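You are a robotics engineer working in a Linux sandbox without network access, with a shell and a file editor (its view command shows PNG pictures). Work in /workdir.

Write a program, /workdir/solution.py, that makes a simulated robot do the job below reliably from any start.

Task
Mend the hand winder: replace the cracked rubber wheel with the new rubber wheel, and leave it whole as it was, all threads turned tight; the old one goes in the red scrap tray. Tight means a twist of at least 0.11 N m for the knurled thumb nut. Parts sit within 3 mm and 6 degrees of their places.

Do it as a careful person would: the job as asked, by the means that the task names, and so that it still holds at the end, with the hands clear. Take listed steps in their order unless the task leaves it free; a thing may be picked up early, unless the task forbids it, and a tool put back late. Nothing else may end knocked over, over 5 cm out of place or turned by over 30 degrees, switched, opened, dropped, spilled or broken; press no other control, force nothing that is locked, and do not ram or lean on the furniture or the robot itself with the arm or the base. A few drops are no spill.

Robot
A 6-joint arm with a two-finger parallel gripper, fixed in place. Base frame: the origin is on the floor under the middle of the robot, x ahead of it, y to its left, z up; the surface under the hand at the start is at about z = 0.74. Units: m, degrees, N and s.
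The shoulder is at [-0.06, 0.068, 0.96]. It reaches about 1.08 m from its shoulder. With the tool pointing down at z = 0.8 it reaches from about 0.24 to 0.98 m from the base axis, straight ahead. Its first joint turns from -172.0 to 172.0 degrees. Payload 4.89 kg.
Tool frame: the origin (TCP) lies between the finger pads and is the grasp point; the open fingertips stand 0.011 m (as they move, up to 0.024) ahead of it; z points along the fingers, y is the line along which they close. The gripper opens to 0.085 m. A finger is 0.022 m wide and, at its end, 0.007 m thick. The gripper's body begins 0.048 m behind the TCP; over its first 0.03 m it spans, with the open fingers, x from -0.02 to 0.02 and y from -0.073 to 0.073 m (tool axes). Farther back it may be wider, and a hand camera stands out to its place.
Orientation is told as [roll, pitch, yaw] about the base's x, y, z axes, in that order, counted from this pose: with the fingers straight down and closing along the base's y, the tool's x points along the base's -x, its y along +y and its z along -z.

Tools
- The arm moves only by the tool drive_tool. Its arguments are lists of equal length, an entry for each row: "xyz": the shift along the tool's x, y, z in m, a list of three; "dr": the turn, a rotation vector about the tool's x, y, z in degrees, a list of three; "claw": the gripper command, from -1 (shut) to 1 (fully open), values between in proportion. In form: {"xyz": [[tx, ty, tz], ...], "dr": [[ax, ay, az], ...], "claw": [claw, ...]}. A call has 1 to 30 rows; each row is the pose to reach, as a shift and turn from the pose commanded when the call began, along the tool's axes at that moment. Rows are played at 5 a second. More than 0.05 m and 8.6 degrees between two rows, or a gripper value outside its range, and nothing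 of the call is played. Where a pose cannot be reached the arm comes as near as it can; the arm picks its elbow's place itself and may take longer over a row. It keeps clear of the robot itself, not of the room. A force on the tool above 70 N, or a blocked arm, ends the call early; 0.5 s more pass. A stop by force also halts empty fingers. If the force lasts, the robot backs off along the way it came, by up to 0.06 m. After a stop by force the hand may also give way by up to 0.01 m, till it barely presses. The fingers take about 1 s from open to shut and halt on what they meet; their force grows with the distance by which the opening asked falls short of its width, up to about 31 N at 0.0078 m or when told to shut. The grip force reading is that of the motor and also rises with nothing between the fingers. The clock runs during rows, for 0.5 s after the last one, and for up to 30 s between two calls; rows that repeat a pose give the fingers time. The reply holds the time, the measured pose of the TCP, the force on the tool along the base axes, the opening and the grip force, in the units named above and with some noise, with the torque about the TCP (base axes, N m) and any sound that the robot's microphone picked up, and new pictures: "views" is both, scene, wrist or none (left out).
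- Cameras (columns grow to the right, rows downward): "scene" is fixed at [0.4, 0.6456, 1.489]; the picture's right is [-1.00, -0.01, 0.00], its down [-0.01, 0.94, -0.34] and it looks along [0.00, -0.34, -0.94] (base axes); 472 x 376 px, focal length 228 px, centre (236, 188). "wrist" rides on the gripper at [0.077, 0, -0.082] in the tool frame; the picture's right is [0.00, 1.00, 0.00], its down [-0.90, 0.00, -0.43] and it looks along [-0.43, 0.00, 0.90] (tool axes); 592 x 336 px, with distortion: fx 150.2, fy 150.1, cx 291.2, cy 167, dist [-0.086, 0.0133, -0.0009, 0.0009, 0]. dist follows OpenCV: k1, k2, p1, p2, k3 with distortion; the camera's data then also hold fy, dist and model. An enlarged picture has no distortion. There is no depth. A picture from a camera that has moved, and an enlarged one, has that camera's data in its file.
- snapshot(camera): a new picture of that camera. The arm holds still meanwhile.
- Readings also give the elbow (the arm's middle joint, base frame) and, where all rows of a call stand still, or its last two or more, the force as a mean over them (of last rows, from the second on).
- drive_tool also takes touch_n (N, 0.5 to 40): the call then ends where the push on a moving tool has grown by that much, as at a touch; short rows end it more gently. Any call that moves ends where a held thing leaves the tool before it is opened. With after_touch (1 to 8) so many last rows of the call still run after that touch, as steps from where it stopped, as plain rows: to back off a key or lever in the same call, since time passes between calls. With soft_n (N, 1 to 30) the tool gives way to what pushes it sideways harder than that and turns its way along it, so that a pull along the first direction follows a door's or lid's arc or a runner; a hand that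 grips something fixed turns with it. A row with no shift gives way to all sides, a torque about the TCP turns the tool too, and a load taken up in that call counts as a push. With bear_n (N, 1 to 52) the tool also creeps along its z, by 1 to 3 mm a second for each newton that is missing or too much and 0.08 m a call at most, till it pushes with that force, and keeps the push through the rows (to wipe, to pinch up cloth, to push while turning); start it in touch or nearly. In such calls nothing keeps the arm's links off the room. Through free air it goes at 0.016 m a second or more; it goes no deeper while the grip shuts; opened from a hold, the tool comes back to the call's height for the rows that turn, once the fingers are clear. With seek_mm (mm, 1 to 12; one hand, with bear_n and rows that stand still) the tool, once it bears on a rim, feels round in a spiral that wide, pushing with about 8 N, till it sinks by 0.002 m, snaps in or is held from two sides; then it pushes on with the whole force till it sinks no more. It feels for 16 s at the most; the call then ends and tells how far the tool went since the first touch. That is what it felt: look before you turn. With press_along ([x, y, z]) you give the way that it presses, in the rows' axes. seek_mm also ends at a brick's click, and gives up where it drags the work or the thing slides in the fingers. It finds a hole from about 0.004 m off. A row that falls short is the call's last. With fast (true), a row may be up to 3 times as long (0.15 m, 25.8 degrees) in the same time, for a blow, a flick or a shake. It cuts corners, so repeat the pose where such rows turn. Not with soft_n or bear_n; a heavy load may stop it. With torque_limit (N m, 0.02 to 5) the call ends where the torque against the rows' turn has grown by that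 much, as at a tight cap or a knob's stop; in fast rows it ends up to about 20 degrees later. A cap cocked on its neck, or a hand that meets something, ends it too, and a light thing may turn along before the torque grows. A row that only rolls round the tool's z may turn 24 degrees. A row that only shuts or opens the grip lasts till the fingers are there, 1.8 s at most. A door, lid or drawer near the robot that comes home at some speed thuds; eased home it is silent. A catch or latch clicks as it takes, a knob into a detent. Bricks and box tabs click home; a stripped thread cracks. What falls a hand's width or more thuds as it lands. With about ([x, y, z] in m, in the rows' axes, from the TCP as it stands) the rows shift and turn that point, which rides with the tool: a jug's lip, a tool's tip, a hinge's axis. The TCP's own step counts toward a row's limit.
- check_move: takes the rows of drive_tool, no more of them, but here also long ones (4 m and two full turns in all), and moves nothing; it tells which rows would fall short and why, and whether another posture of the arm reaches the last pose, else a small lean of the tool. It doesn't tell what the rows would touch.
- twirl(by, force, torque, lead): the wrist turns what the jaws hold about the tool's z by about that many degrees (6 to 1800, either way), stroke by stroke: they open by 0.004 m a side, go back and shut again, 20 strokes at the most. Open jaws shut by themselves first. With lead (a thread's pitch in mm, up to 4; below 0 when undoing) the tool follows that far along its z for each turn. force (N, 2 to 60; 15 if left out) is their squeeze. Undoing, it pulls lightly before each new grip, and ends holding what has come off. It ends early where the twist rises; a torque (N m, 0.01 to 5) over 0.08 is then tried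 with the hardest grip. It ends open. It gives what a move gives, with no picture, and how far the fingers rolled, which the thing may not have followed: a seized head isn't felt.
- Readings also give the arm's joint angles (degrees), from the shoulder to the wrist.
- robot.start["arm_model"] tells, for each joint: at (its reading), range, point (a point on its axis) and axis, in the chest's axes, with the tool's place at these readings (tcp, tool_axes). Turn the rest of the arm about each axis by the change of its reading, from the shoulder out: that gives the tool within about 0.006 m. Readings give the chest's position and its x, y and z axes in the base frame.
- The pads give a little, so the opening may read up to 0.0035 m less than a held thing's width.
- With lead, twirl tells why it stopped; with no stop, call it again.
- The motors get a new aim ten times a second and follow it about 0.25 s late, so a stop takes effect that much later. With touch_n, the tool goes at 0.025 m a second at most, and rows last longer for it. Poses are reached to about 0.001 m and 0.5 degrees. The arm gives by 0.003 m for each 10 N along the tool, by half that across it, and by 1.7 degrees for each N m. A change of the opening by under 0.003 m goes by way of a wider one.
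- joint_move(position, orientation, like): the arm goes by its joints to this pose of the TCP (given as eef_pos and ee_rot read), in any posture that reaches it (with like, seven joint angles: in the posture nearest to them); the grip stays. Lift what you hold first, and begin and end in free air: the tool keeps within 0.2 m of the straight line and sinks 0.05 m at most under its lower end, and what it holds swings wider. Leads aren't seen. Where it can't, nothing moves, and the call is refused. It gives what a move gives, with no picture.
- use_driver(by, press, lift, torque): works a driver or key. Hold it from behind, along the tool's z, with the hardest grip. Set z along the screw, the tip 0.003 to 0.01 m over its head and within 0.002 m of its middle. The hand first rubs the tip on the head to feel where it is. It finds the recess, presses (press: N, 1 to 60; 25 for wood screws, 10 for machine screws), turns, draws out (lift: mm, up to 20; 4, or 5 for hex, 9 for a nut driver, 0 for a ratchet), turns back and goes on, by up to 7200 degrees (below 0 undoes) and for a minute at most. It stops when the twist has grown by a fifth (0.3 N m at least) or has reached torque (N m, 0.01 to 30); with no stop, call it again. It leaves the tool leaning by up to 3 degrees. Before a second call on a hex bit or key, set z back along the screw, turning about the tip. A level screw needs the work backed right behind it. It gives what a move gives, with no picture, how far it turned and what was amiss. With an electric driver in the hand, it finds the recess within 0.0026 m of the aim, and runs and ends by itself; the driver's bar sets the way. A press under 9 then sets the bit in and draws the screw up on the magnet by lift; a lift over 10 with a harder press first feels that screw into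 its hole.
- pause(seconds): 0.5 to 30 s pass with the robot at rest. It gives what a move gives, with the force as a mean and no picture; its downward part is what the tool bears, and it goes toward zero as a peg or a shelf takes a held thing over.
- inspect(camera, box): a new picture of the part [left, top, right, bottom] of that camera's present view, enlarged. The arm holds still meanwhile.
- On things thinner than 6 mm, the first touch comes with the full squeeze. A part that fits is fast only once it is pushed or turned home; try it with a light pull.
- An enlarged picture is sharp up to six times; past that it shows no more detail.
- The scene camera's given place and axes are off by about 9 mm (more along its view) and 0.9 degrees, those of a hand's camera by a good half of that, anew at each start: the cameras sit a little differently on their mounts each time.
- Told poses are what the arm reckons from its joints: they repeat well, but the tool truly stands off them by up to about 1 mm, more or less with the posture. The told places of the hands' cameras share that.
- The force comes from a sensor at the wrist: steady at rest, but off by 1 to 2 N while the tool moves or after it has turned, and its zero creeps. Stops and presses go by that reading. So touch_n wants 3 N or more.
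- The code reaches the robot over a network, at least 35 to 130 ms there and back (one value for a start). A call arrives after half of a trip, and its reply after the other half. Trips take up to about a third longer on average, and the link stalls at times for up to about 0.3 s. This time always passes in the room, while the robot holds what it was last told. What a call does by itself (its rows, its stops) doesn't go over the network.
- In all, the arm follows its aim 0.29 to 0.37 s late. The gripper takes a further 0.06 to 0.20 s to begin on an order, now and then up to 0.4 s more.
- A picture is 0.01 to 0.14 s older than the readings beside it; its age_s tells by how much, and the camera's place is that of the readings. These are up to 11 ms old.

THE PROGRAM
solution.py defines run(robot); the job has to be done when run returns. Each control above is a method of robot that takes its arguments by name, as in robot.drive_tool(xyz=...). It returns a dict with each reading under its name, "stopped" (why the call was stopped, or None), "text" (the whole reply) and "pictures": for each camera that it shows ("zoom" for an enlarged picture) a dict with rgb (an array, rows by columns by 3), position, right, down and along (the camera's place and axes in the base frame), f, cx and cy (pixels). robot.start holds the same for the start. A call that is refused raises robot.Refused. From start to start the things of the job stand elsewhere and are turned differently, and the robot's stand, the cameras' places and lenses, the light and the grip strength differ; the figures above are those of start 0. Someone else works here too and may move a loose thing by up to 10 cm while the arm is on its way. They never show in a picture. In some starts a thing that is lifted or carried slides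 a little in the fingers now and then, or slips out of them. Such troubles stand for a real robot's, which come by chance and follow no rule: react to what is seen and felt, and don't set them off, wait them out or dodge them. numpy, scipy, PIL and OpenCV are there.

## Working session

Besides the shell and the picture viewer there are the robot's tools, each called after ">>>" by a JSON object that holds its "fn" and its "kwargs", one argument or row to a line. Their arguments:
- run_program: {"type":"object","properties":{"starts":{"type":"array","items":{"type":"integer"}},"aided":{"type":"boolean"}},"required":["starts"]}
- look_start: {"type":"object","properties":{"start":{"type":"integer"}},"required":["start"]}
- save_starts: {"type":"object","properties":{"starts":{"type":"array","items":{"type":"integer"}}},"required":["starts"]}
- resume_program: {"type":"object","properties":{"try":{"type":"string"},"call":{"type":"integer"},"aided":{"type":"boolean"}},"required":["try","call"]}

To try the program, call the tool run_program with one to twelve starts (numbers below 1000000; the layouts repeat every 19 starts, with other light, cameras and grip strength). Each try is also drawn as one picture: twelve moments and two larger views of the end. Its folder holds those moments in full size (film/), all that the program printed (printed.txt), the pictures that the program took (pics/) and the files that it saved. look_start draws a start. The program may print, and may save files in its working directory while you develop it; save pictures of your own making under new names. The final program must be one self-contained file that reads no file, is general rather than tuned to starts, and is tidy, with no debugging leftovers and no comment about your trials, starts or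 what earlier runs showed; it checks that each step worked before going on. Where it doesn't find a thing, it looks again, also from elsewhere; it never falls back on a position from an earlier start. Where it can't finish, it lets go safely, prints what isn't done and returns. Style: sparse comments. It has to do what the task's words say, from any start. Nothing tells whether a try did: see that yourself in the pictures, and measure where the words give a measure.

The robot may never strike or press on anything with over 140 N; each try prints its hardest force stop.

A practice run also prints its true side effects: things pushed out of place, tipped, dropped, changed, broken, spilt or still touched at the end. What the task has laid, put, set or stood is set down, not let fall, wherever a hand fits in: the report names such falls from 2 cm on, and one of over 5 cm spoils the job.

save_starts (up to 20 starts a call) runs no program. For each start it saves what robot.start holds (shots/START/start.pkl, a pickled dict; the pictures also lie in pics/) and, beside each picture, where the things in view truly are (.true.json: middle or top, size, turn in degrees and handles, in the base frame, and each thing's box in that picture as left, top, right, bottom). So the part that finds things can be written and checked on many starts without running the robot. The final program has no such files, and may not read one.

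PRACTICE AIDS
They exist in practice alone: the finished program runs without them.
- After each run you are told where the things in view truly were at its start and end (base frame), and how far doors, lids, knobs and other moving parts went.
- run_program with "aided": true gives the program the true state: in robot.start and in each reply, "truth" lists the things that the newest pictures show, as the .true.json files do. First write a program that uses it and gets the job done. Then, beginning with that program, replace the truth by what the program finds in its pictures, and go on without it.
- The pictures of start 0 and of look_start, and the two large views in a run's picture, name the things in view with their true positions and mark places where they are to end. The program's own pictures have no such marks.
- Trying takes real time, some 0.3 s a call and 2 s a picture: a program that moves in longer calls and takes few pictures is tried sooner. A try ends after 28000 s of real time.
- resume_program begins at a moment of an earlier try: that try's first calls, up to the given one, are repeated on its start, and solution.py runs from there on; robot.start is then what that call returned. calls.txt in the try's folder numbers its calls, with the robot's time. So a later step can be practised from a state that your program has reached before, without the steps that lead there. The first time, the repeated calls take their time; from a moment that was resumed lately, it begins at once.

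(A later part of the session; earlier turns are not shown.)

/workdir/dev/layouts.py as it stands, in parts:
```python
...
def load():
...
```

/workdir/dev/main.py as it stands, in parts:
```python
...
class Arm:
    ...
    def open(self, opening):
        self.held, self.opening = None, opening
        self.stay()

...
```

>>> {"fn": "run_program", "kwargs": {
  "starts": [310011,310012,310013,310014,310015,310016,310017,310018,310019,310020,310021,310022]
}}

```text
start 310011: the program ran to its end; ended at 564 s after 301 calls; force stops 0; side effects: none; picture: runs/036_start310011/film.png
truly, at the start (base frame, m): new rubber wheel middle [0.531, 0.499, 0.746], turned 31.0 degrees; brass bobbin middle [0.534, 0.667, 0.775], turned 0.0 degrees; knurled thumb nut middle [0.534, 0.667, 0.788], turned 0.0 degrees; cracked rubber wheel middle [0.534, 0.667, 0.763], turned 0.0 degrees; red scrap tray top [0.664, 0.532, 0.744], turned 180.0 degrees; cream lifter lever middle [0.088, 0.626, 0.893], turned to 0.0 degrees (shut 0.0, open 55.0); green pattern dial middle [0.213, 0.585, 0.896], turned to -60.0 degrees (shut -60.0, open 60.0); spare machine foot holder middle [0.018, 0.653, 0.854], slid to 0.0 (shut 0.0, open 0.009); red trip lever middle [-0.007, 0.683, 0.872], slid to 0.0 (shut 0.0, open 0.036); blue spares tray middle [0.369, 0.532, 0.748], turned 0.0 degrees
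truly, at the end (base frame, m): knurled thumb nut middle [0.534, 0.667, 0.789], turned 106.0 degrees; cracked rubber wheel middle [0.669, 0.535, 0.75], turned -80.0 degrees; red scrap tray top [0.664, 0.532, 0.744], turned 180.0 degrees; green pattern dial middle [0.213, 0.585, 0.896], turned to -60.0 degrees (shut -60.0, open 60.0); winder crank middle [0.466, 0.667, 0.764], turned to 0.0 degrees (shut 0.0, open 360.0); winder reel middle [0.6, 0.681, 0.779], turned -180.0 degrees; blue spares tray middle [0.369, 0.532, 0.748], turned 0.0 degrees; winder leaflet middle [0.562, 0.847, 0.873], turned 3.0 degrees; red scrap tray middle [0.664, 0.532, 0.752], turned 0.0 degrees; cream lifter lever middle [0.088, 0.626, 0.893], turned to 0.0 degrees (shut 0.0, open 55.0)
truly, parts that move: cream lifter lever turns from 0 (shut) to 55 (open) degrees: 0 at the start, 0 to 0 on the way, 0 at the end; green pattern dial turns from -60 (shut) to 60 (open) degrees: -60 at the start, -60 to -60 on the way, -60 at the end; spare machine foot holder slides from 0 (shut) to 9 (open) mm: 0 at the start, 0 to 0 on the way, 0 at the end; red trip lever slides from 0 (shut) to 36 (open) mm: 0 at the start, 0 to 0 on the way, 0 at the end; winder crank turns from 0 (shut) to 360 (open) degrees: 0 at the start, 0 to 0 on the way, 0 at the end
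Trying again: the fingers missed the new wheel.
The winder is mended.

start 310012: the program ran to its end; ended at 573 s after 329 calls; force stops 0; side effects: none; picture: runs/036_start310012/film.png
truly, at the start (base frame, m): new rubber wheel middle [0.103, 0.678, 0.746], turned 140.0 degrees; knurled thumb nut middle [0.284, 0.667, 0.788], turned 0.0 degrees; red scrap tray top [0.414, 0.532, 0.744], turned 180.0 degrees; green pattern dial middle [-0.037, 0.585, 0.896], turned to -60.0 degrees (shut -60.0, open 60.0); cream lifter lever middle [-0.162, 0.626, 0.893], turned to 0.0 degrees (shut 0.0, open 55.0); blue spares tray middle [0.119, 0.532, 0.748], turned 0.0 degrees; winder crank middle [0.216, 0.667, 0.764], turned to 0.0 degrees (shut 0.0, open 360.0)
truly, at the end (base frame, m): knurled thumb nut middle [0.284, 0.667, 0.789], turned -173.0 degrees; cracked rubber wheel middle [0.417, 0.534, 0.75], turned -65.0 degrees; red scrap tray top [0.414, 0.532, 0.744], turned 180.0 degrees; winder crank middle [0.216, 0.667, 0.764], turned to 0.0 degrees (shut 0.0, open 360.0); winder reel middle [0.35, 0.681, 0.779], turned 180.0 degrees; green pattern dial middle [-0.037, 0.585, 0.896], turned to -60.0 degrees (shut -60.0, open 60.0); blue spares tray middle [0.119, 0.532, 0.748], turned 0.0 degrees; red scrap tray middle [0.414, 0.532, 0.752], turned 0.0 degrees; winder leaflet middle [0.231, 0.872, 0.873], turned 0.0 degrees
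truly, parts that move: green pattern dial turns from -60 (shut) to 60 (open) degrees: -60 at the start, -60 to -60 on the way, -60 at the end; cream lifter lever turns from 0 (shut) to 55 (open) degrees: 0 at the start, 0 to 0 on the way, 0 at the end; winder crank turns from 0 (shut) to 360 (open) degrees: 0 at the start, 0 to 0 on the way, 0 at the end
Trying again: the thumb nut did not go onto the spindle.
The winder is mended.

start 310013: the program ran to its end; ended at 586 s after 329 calls; force stops 0; side effects: none; picture: runs/036_start310013/film.png
truly, at the start (base frame, m): new rubber wheel middle [0.496, 0.521, 0.746], turned 162.0 degrees; red scrap tray top [0.614, 0.582, 0.744], turned 180.0 degrees; green pattern dial middle [0.163, 0.635, 0.896], turned to -60.0 degrees (shut -60.0, open 60.0); cream lifter lever middle [0.038, 0.676, 0.893], turned to 0.0 degrees (shut 0.0, open 55.0); blue spares tray middle [0.319, 0.582, 0.748], turned 0.0 degrees
truly, at the end (base frame, m): knurled thumb nut middle [0.484, 0.717, 0.789], turned -84.0 degrees; cracked rubber wheel middle [0.617, 0.581, 0.75], turned -82.0 degrees; red scrap tray top [0.614, 0.582, 0.744], turned -180.0 degrees; green pattern dial middle [0.163, 0.635, 0.896], turned to -60.0 degrees (shut -60.0, open 60.0); winder crank middle [0.416, 0.717, 0.764], turned to 0.0 degrees (shut 0.0, open 360.0); winder reel middle [0.55, 0.731, 0.779], turned -180.0 degrees; winder leaflet middle [0.426, 0.883, 0.873], turned -5.0 degrees; blue spares tray middle [0.319, 0.582, 0.748], turned 0.0 degrees; red scrap tray middle [0.614, 0.582, 0.752], turned 0.0 degrees; cream lifter lever middle [0.038, 0.676, 0.893], turned to 0.0 degrees (shut 0.0, open 55.0)
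truly, parts that move: green pattern dial turns from -60 (shut) to 60 (open) degrees: -60 at the start, -60 to -60 on the way, -60 at the end; cream lifter lever turns from 0 (shut) to 55 (open) degrees: 0 at the start, 0 to 0 on the way, 0 at the end; winder crank turns from 0 (shut) to 360 (open) degrees: 0 at the start, 0 to 0 on the way, 0 at the end
Trying again: the fingers missed the new wheel.
The winder is mended.

start 310014: the program ran to its end; ended at 519 s after 289 calls; force stops 0; side effects: none; picture: runs/036_start310014/film.png
truly, at the start (base frame, m): new rubber wheel middle [0.3, 0.563, 0.746], turned -149.0 degrees; brass bobbin middle [0.434, 0.617, 0.775], turned 0.0 degrees; knurled thumb nut middle [0.434, 0.617, 0.788], turned 0.0 degrees; red scrap tray top [0.564, 0.482, 0.744], turned 180.0 degrees; cream lifter lever middle [-0.012, 0.576, 0.893], turned to 0.0 degrees (shut 0.0, open 55.0); green pattern dial middle [0.113, 0.535, 0.896], turned to -60.0 degrees (shut -60.0, open 60.0); blue spares tray middle [0.269, 0.482, 0.748], turned 0.0 degrees
truly, at the end (base frame, m): knurled thumb nut middle [0.434, 0.617, 0.788], turned -79.0 degrees; cracked rubber wheel middle [0.568, 0.486, 0.75], turned -80.0 degrees; red scrap tray top [0.564, 0.482, 0.744], turned 180.0 degrees; green pattern dial middle [0.113, 0.535, 0.896], turned to -60.0 degrees (shut -60.0, open 60.0); winder crank middle [0.366, 0.617, 0.764], turned to 0.0 degrees (shut 0.0, open 360.0); winder reel middle [0.5, 0.631, 0.779], turned 180.0 degrees; blue spares tray middle [0.269, 0.482, 0.748], turned 0.0 degrees; winder leaflet middle [0.444, 0.805, 0.873], turned -6.0 degrees; red scrap tray middle [0.564, 0.482, 0.752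], turned 0.0 degrees; cream lifter lever middle [-0.012, 0.576, 0.893], turned to 0.0 degrees (shut 0.0, open 55.0)
truly, parts that move: cream lifter lever turns from 0 (shut) to 55 (open) degrees: 0 at the start, 0 to 0 on the way, 0 at the end; green pattern dial turns from -60 (shut) to 60 (open) degrees: -60 at the start, -60 to -60 on the way, -60 at the end; winder crank turns from 0 (shut) to 360 (open) degrees: 0 at the start, 0 to 0 on the way, 0 at the end
The winder is mended.

start 310015: the program ran to its end; ended at 556 s after 294 calls; force stops 0; side effects: none; picture: runs/036_start310015/film.png
truly, at the start (base frame, m): new rubber wheel middle [0.435, 0.43, 0.746], turned -95.0 degrees; knurled thumb nut middle [0.484, 0.617, 0.788], turned 0.0 degrees; red scrap tray top [0.614, 0.482, 0.744], turned 180.0 degrees; cream lifter lever middle [0.038, 0.576, 0.893], turned to 0.0 degrees (shut 0.0, open 55.0); green pattern dial middle [0.163, 0.535, 0.896], turned to -60.0 degrees (shut -60.0, open 60.0); red trip lever middle [-0.056, 0.633, 0.872], slid to 0.0 (shut 0.0, open 0.036); blue spares tray middle [0.319, 0.482, 0.748], turned 0.0 degrees
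truly, at the end (base frame, m): knurled thumb nut middle [0.484, 0.617, 0.788], turned 93.0 degrees; cracked rubber wheel middle [0.617, 0.484, 0.75], turned -82.0 degrees; red scrap tray top [0.614, 0.482, 0.744], turned 180.0 degrees; green pattern dial middle [0.163, 0.535, 0.896], turned to -60.0 degrees (shut -60.0, open 60.0); winder crank middle [0.416, 0.617, 0.764], turned to 0.0 degrees (shut 0.0, open 360.0); winder reel middle [0.55, 0.631, 0.779], turned 180.0 degrees; winder leaflet middle [0.483, 0.778, 0.873], turned 0.0 degrees; blue spares tray middle [0.319, 0.482, 0.748], turned 0.0 degrees; red scrap tray middle [0.614, 0.482, 0.752], turned 0.0 degrees; cream lifter lever middle [0.038, 0.576, 0.893], turned to 0.0 degrees (shut 0.0, open 55.0)
truly, parts that move: cream lifter lever turns from 0 (shut) to 55 (open) degrees: 0 at the start, 0 to 0 on the way, 0 at the end; green pattern dial turns from -60 (shut) to 60 (open) degrees: -60 at the start, -60 to -60 on the way, -60 at the end; red trip lever slides from 0 (shut) to 36 (open) mm: 0 at the start, 0 to 0 on the way, 0 at the end; winder crank turns from 0 (shut) to 360 (open) degrees: 0 at the start, 0 to 0 on the way, 0 at the end
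The winder is mended.

start 310016: the program ran to its end; ended at 657 s after 350 calls; force stops 0; side effects: none; picture: runs/036_start310016/film.png
truly, at the start (base frame, m): new rubber wheel middle [0.629, 0.114, 0.746], turned 91.0 degrees; knurled thumb nut middle [0.767, -0.184, 0.788], turned -90.0 degrees; red scrap tray top [0.654, -0.198, 0.744], turned -170.0 degrees
truly, at the end (base frame, m): new rubber wheel middle [0.767, -0.184, 0.763], turned 19.0 degrees; brass bobbin middle [0.767, -0.184, 0.775], turned 94.0 degrees; knurled thumb nut middle [0.767, -0.184, 0.789], turned 179.0 degrees; cracked rubber wheel middle [0.657, -0.2, 0.75], turned -90.0 degrees; red scrap tray top [0.654, -0.198, 0.744], turned -170.0 degrees; winder crank middle [0.767, -0.116, 0.764], turned to 0.0 degrees (shut 0.0, open 360.0); winder reel middle [0.781, -0.25, 0.779], turned 90.0 degrees; red scrap tray middle [0.654, -0.198, 0.752], turned 10.0 degrees; green pattern dial middle [0.685, 0.137, 0.896], turned to -60.0 degrees (shut -60.0, open 60.0); blue spares tray middle [0.632, -0.019, 0.748], turned -90.0 degrees; winder leaflet middle [0.946, -0.164, 0.873], turned -87.0 degrees
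truly, parts that move: green pattern dial turns from -60 (shut) to 60 (open) degrees: -60 at the start, -60 to -60 on the way, -60 at the end; winder crank turns from 0 (shut) to 360 (open) degrees: 0 at the start, 0 to 0 on the way, 0 at the end; cream lifter lever turns from 0 (shut) to 55 (open) degrees: 0 at the start, 0 to 0 on the way, 0 at the end; red trip lever slides from 0 (shut) to 36 (open) mm: 0 at the start, 0 to 0 on the way, 0 at the end
The winder is mended.

start 310017: the program ran to its end; ended at 535 s after 329 calls; force stops 0; side effects: none; picture: runs/036_start310017/film.png
truly, at the start (base frame, m): new rubber wheel middle [0.404, 0.393, 0.746], turned -110.0 degrees; red scrap tray top [0.714, 0.532, 0.744], turned 180.0 degrees; green pattern dial middle [0.263, 0.585, 0.896], turned to -60.0 degrees (shut -60.0, open 60.0); cream lifter lever middle [0.138, 0.626, 0.893], turned to 0.0 degrees (shut 0.0, open 55.0); spare machine foot holder middle [0.068, 0.653, 0.854], slid to 0.0 (shut 0.0, open 0.009); blue spares tray middle [0.419, 0.532, 0.748], turned 0.0 degrees
truly, at the end (base frame, m): knurled thumb nut middle [0.584, 0.667, 0.789], turned 99.0 degrees; cracked rubber wheel middle [0.716, 0.535, 0.75], turned -79.0 degrees; red scrap tray top [0.714, 0.532, 0.744], turned -180.0 degrees; green pattern dial middle [0.263, 0.585, 0.896], turned to -60.0 degrees (shut -60.0, open 60.0); winder crank middle [0.516, 0.667, 0.764], turned to 0.0 degrees (shut 0.0, open 360.0); winder reel middle [0.65, 0.681, 0.779], turned -180.0 degrees; blue spares tray middle [0.419, 0.532, 0.748], turned 0.0 degrees; winder leaflet middle [0.538, 0.859, 0.873], turned -1.0 degrees; red scrap tray middle [0.714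, 0.532, 0.752], turned 0.0 degrees; cream lifter lever middle [0.138, 0.626, 0.893], turned to 0.0 degrees (shut 0.0, open 55.0)
truly, parts that move: green pattern dial turns from -60 (shut) to 60 (open) degrees: -60 at the start, -60 to -60 on the way, -60 at the end; cream lifter lever turns from 0 (shut) to 55 (open) degrees: 0 at the start, 0 to 0 on the way, 0 at the end; spare machine foot holder slides from 0 (shut) to 9 (open) mm: 0 at the start, 0 to 0 on the way, 0 at the end; winder crank turns from 0 (shut) to 360 (open) degrees: 0 at the start, 0 to 0 on the way, 0 at the end
Trying again: the fingers missed the bobbin.
The winder is mended.

start 310018: the program ran to its end; ended at 535 s after 289 calls; force stops 0; side effects: none; picture: runs/036_start310018/film.png
truly, at the start (base frame, m): new rubber wheel middle [0.439, 0.551, 0.746], turned -161.0 degrees; brass bobbin middle [0.484, 0.717, 0.775], turned 0.0 degrees; knurled thumb nut middle [0.484, 0.717, 0.788], turned 0.0 degrees; cracked rubber wheel middle [0.484, 0.717, 0.763], turned 0.0 degrees; red scrap tray top [0.614, 0.582, 0.744], turned 180.0 degrees; green pattern dial middle [0.163, 0.635, 0.896], turned to -60.0 degrees (shut -60.0, open 60.0); blue spares tray middle [0.319, 0.582, 0.748], turned 0.0 degrees; cream lifter lever middle [0.038, 0.676, 0.893], turned to 0.0 degrees (shut 0.0, open 55.0); winder crank middle [0.416, 0.717, 0.764], turned to 0.0 degrees (shut 0.0, open 360.0)
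truly, at the end (base frame, m): knurled thumb nut middle [0.484, 0.717, 0.788], turned 98.0 degrees; cracked rubber wheel middle [0.616, 0.583, 0.75], turned -82.0 degrees; red scrap tray top [0.614, 0.582, 0.744], turned 180.0 degrees; green pattern dial middle [0.163, 0.635, 0.896], turned to -60.0 degrees (shut -60.0, open 60.0); winder crank middle [0.416, 0.717, 0.764], turned to 0.0 degrees (shut 0.0, open 360.0); winder reel middle [0.55, 0.731, 0.779], turned 180.0 degrees; blue spares tray middle [0.319, 0.582, 0.748], turned 0.0 degrees; winder leaflet middle [0.468, 0.895, 0.873], turned -8.0 degrees; red scrap tray middle [0.614, 0.582, 0.752], turned 0.0 degrees; cream lifter lever middle [0.038, 0.676, 0.893], turned to 0.0 degrees (shut 0.0, open 55.0)
truly, parts that move: green pattern dial turns from -60 (shut) to 60 (open) degrees: -60 at the start, -60 to -60 on the way, -60 at the end; cream lifter lever turns from 0 (shut) to 55 (open) degrees: 0 at the start, 0 to 0 on the way, 0 at the end; winder crank turns from 0 (shut) to 360 (open) degrees: 0 at the start, 0 to 0 on the way, 0 at the end
The winder is mended.

start 310019: the program ran to its end; ended at 635 s after 340 calls; force stops 0; side effects: none; picture: runs/036_start310019/film.png
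truly, at the start (base frame, m): new rubber wheel middle [0.533, 0.639, 0.746], turned 126.0 degrees; brass bobbin middle [0.534, 0.717, 0.775], turned 0.0 degrees; knurled thumb nut middle [0.534, 0.717, 0.788], turned 0.0 degrees; cracked rubber wheel middle [0.534, 0.717, 0.763], turned 0.0 degrees; red scrap tray top [0.664, 0.582, 0.744], turned 180.0 degrees; green pattern dial middle [0.213, 0.635, 0.896], turned to -60.0 degrees (shut -60.0, open 60.0); blue spares tray middle [0.369, 0.582, 0.748], turned 0.0 degrees; cream lifter lever middle [0.088, 0.676, 0.893], turned to 0.0 degrees (shut 0.0, open 55.0)
truly, at the end (base frame, m): new rubber wheel middle [0.534, 0.717, 0.763], turned -156.0 degrees; brass bobbin middle [0.534, 0.716, 0.775], turned 3.0 degrees; knurled thumb nut middle [0.534, 0.717, 0.789], turned -84.0 degrees; cracked rubber wheel middle [0.667, 0.585, 0.75], turned -78.0 degrees; red scrap tray top [0.664, 0.582, 0.744], turned 180.0 degrees; green pattern dial middle [0.213, 0.635, 0.896], turned to -60.0 degrees (shut -60.0, open 60.0); winder crank middle [0.466, 0.717, 0.764], turned to 0.0 degrees (shut 0.0, open 360.0); winder reel middle [0.6, 0.731, 0.779], turned 180.0 degrees; winder leaflet middle [0.488, 0.885, 0.873], turned -2.0 degrees; blue spares tray middle [0.369, 0.582, 0.748], turned 0.0 degrees; red scrap tray middle [0.664, 0.582, 0.752], turned 0.0 degrees; cream lifter lever middle [0.088, 0.676, 0.893], turned to 0.0 degrees (shut 0.0, open 55.0)
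truly, parts that move: green pattern dial turns from -60 (shut) to 60 (open) degrees: -60 at the start, -60 to -60 on the way, -60 at the end; cream lifter lever turns from 0 (shut) to 55 (open) degrees: 0 at the start, 0 to 0 on the way, 0 at the end; winder crank turns from 0 (shut) to 360 (open) degrees: 0 at the start, 0 to 0 on the way, 0 at the end
Trying again: the thumb nut left the fingers.
Trying again: the thumb nut left the fingers.
The winder is mended.

start 310020: the program ran to its end; ended at 506 s after 299 calls; force stops 0; side effects: none; picture: runs/036_start310020/film.png
truly, at the start (base frame, m): new rubber wheel middle [0.458, 0.503, 0.746], turned 115.0 degrees; knurled thumb nut middle [0.434, 0.667, 0.788], turned 0.0 degrees; red scrap tray top [0.564, 0.532, 0.744], turned 180.0 degrees; green pattern dial middle [0.113, 0.585, 0.896], turned to -60.0 degrees (shut -60.0, open 60.0); cream lifter lever middle [-0.012, 0.626, 0.893], turned to 0.0 degrees (shut 0.0, open 55.0); blue spares tray middle [0.269, 0.532, 0.748], turned 0.0 degrees; spare machine foot holder middle [-0.082, 0.653, 0.854], slid to 0.0 (shut 0.0, open 0.009)
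truly, at the end (base frame, m): knurled thumb nut middle [0.434, 0.667, 0.788], turned 92.0 degrees; cracked rubber wheel middle [0.568, 0.533, 0.75], turned -81.0 degrees; red scrap tray top [0.563, 0.532, 0.744], turned 180.0 degrees; winder crank middle [0.366, 0.667, 0.764], turned to 0.0 degrees (shut 0.0, open 360.0); green pattern dial middle [0.113, 0.585, 0.896], turned to -60.0 degrees (shut -60.0, open 60.0); winder reel middle [0.5, 0.681, 0.779], turned -180.0 degrees; blue spares tray middle [0.269, 0.532, 0.748], turned 0.0 degrees; winder leaflet middle [0.405, 0.863, 0.873], turned 0.0 degrees; red scrap tray middle [0.563, 0.532, 0.752], turned 0.0 degrees; cream lifter lever middle [-0.012, 0.626, 0.893], turned to 0.0 degrees (shut 0.0, open 55.0)
truly, parts that move: green pattern dial turns from -60 (shut) to 60 (open) degrees: -60 at the start, -60 to -60 on the way, -60 at the end; cream lifter lever turns from 0 (shut) to 55 (open) degrees: 0 at the start, 0 to 0 on the way, 0 at the end; spare machine foot holder slides from 0 (shut) to 9 (open) mm: 0 at the start, 0 to 0 on the way, 0 at the end; winder crank turns from 0 (shut) to 360 (open) degrees: 0 at the start, 0 to 0 on the way, 0 at the end
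The winder is mended.

start 310021: the program ran to its end; ended at 714 s after 406 calls; force stops 0; side effects: none; picture: runs/036_start310021/film.png
truly, at the start (base frame, m): new rubber wheel middle [0.309, 0.678, 0.746], turned 86.0 degrees; knurled thumb nut middle [0.334, 0.617, 0.788], turned 0.0 degrees; red scrap tray top [0.464, 0.482, 0.744], turned 180.0 degrees; green pattern dial middle [0.013, 0.535, 0.896], turned to -60.0 degrees (shut -60.0, open 60.0); blue spares tray middle [0.169, 0.482, 0.748], turned 0.0 degrees; winder crank middle [0.266, 0.617, 0.764], turned to 0.0 degrees (shut 0.0, open 360.0); winder reel middle [0.4, 0.631, 0.779], turned -180.0 degrees; red scrap tray middle [0.464, 0.482, 0.752], turned 0.0 degrees; winder leaflet middle [0.337, 0.824, 0.873], turned 1.0 degrees
truly, at the end (base frame, m): new rubber wheel middle [0.334, 0.617, 0.763], turned 0.0 degrees; knurled thumb nut middle [0.334, 0.617, 0.788], turned -81.0 degrees; cracked rubber wheel middle [0.466, 0.481, 0.75], turned -78.0 degrees; red scrap tray top [0.464, 0.482, 0.744], turned 180.0 degrees; winder crank middle [0.266, 0.617, 0.764], turned to 0.0 degrees (shut 0.0, open 360.0); winder reel middle [0.4, 0.631, 0.779], turned -180.0 degrees; green pattern dial middle [0.013, 0.535, 0.896], turned to -60.0 degrees (shut -60.0, open 60.0); blue spares tray middle [0.169, 0.482, 0.748], turned 0.0 degrees; red scrap tray middle [0.464, 0.482, 0.752], turned 0.0 degrees; winder leaflet middle [0.337, 0.824, 0.873], turned 1.0 degrees
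truly, parts that move: green pattern dial turns from -60 (shut) to 60 (open) degrees: -60 at the start, -60 to -60 on the way, -60 at the end; winder crank turns from 0 (shut) to 360 (open) degrees: 0 at the start, 0 to 0 on the way, 0 at the end; cream lifter lever turns from 0 (shut) to 55 (open) degrees: 0 at the start, 0 to 0 on the way, 0 at the end
Trying again: the fingers missed the thumb nut.
Trying again: the thumb nut left the fingers.
The winder is mended.

start 310022: the program ran to its end; ended at 559 s after 305 calls; force stops 0; side effects: none; picture: runs/036_start310022/film.png
truly, at the start (base frame, m): new rubber wheel middle [0.301, 0.616, 0.746], turned 35.0 degrees; red scrap tray top [0.438, 0.49, 0.744], turned 2.0 degrees; green pattern dial middle [0.163, 0.535, 0.896], turned to -60.0 degrees (shut -60.0, open 60.0); blue spares tray middle [0.319, 0.482, 0.748], turned 0.0 degrees; cream lifter lever middle [0.038, 0.576, 0.893], turned to 0.0 degrees (shut 0.0, open 55.0); red scrap tray middle [0.438, 0.49, 0.752], turned -178.0 degrees; winder crank middle [0.416, 0.617, 0.764], turned to 0.0 degrees (shut 0.0, open 360.0)
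truly, at the end (base frame, m): new rubber wheel middle [0.484, 0.617, 0.763], turned 78.0 degrees; knurled thumb nut middle [0.484, 0.617, 0.789], turned 106.0 degrees; cracked rubber wheel middle [0.439, 0.491, 0.75], turned -66.0 degrees; red scrap tray top [0.438, 0.49, 0.744], turned 2.0 degrees; green pattern dial middle [0.163, 0.535, 0.896], turned to -60.0 degrees (shut -60.0, open 60.0); winder crank middle [0.416, 0.617, 0.764], turned to 0.0 degrees (shut 0.0, open 360.0); red scrap tray middle [0.438, 0.49, 0.752], turned -178.0 degrees; winder reel middle [0.55, 0.631, 0.779], turned 180.0 degrees; blue spares tray middle [0.319, 0.482, 0.748], turned 0.0 degrees; winder leaflet middle [0.511, 0.807, 0.873], turned -4.0 degrees; cream lifter lever middle [0.038, 0.576, 0.893], turned to 0.0 degrees (shut 0.0, open 55.0)
truly, parts that move: green pattern dial turns from -60 (shut) to 60 (open) degrees: -60 at the start, -60 to -60 on the way, -60 at the end; cream lifter lever turns from 0 (shut) to 55 (open) degrees: 0 at the start, 0 to 0 on the way, 0 at the end; winder crank turns from 0 (shut) to 360 (open) degrees: 0 at the start, 0 to 0 on the way, 0 at the end
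The winder is mended.
```

```bash
cd /workdir; tail -22 runs/036_start310011/calls.txt | cut -c1-170 | head -8; python3 - <<'E'
import glob,json,cv2,numpy as np
tiles=[]
for d in sorted(glob.glob('runs/036_start*')):
    best=None
    for f in sorted(glob.glob(d+'/pics/*_zoom.json')):
        j=json.load(open(f))
        if j['position'][2]<0.93: best=f
    im=cv2.imread(best[:-4]+'png'); im=cv2.resize(im,(380,380),interpolation=cv2.INTER_AREA)
    cv2.putText(im,d[-6:],(5,20),0,0.6,(0,255,255),2); tiles.append(im)
cv2.imwrite('v/final036.png',np.vstack([np.hstack(tiles[i:i+4]) for i in range(0,12,4)]))
E
```

```text
280 539.7 s drive_tool
281 540.6 s drive_tool
282 542.7 s drive_tool
283 543.7 s drive_tool
284 544.8 s drive_tool
285 545.9 s drive_tool
286 547.1 s drive_tool
287 548.2 s drive_tool
```

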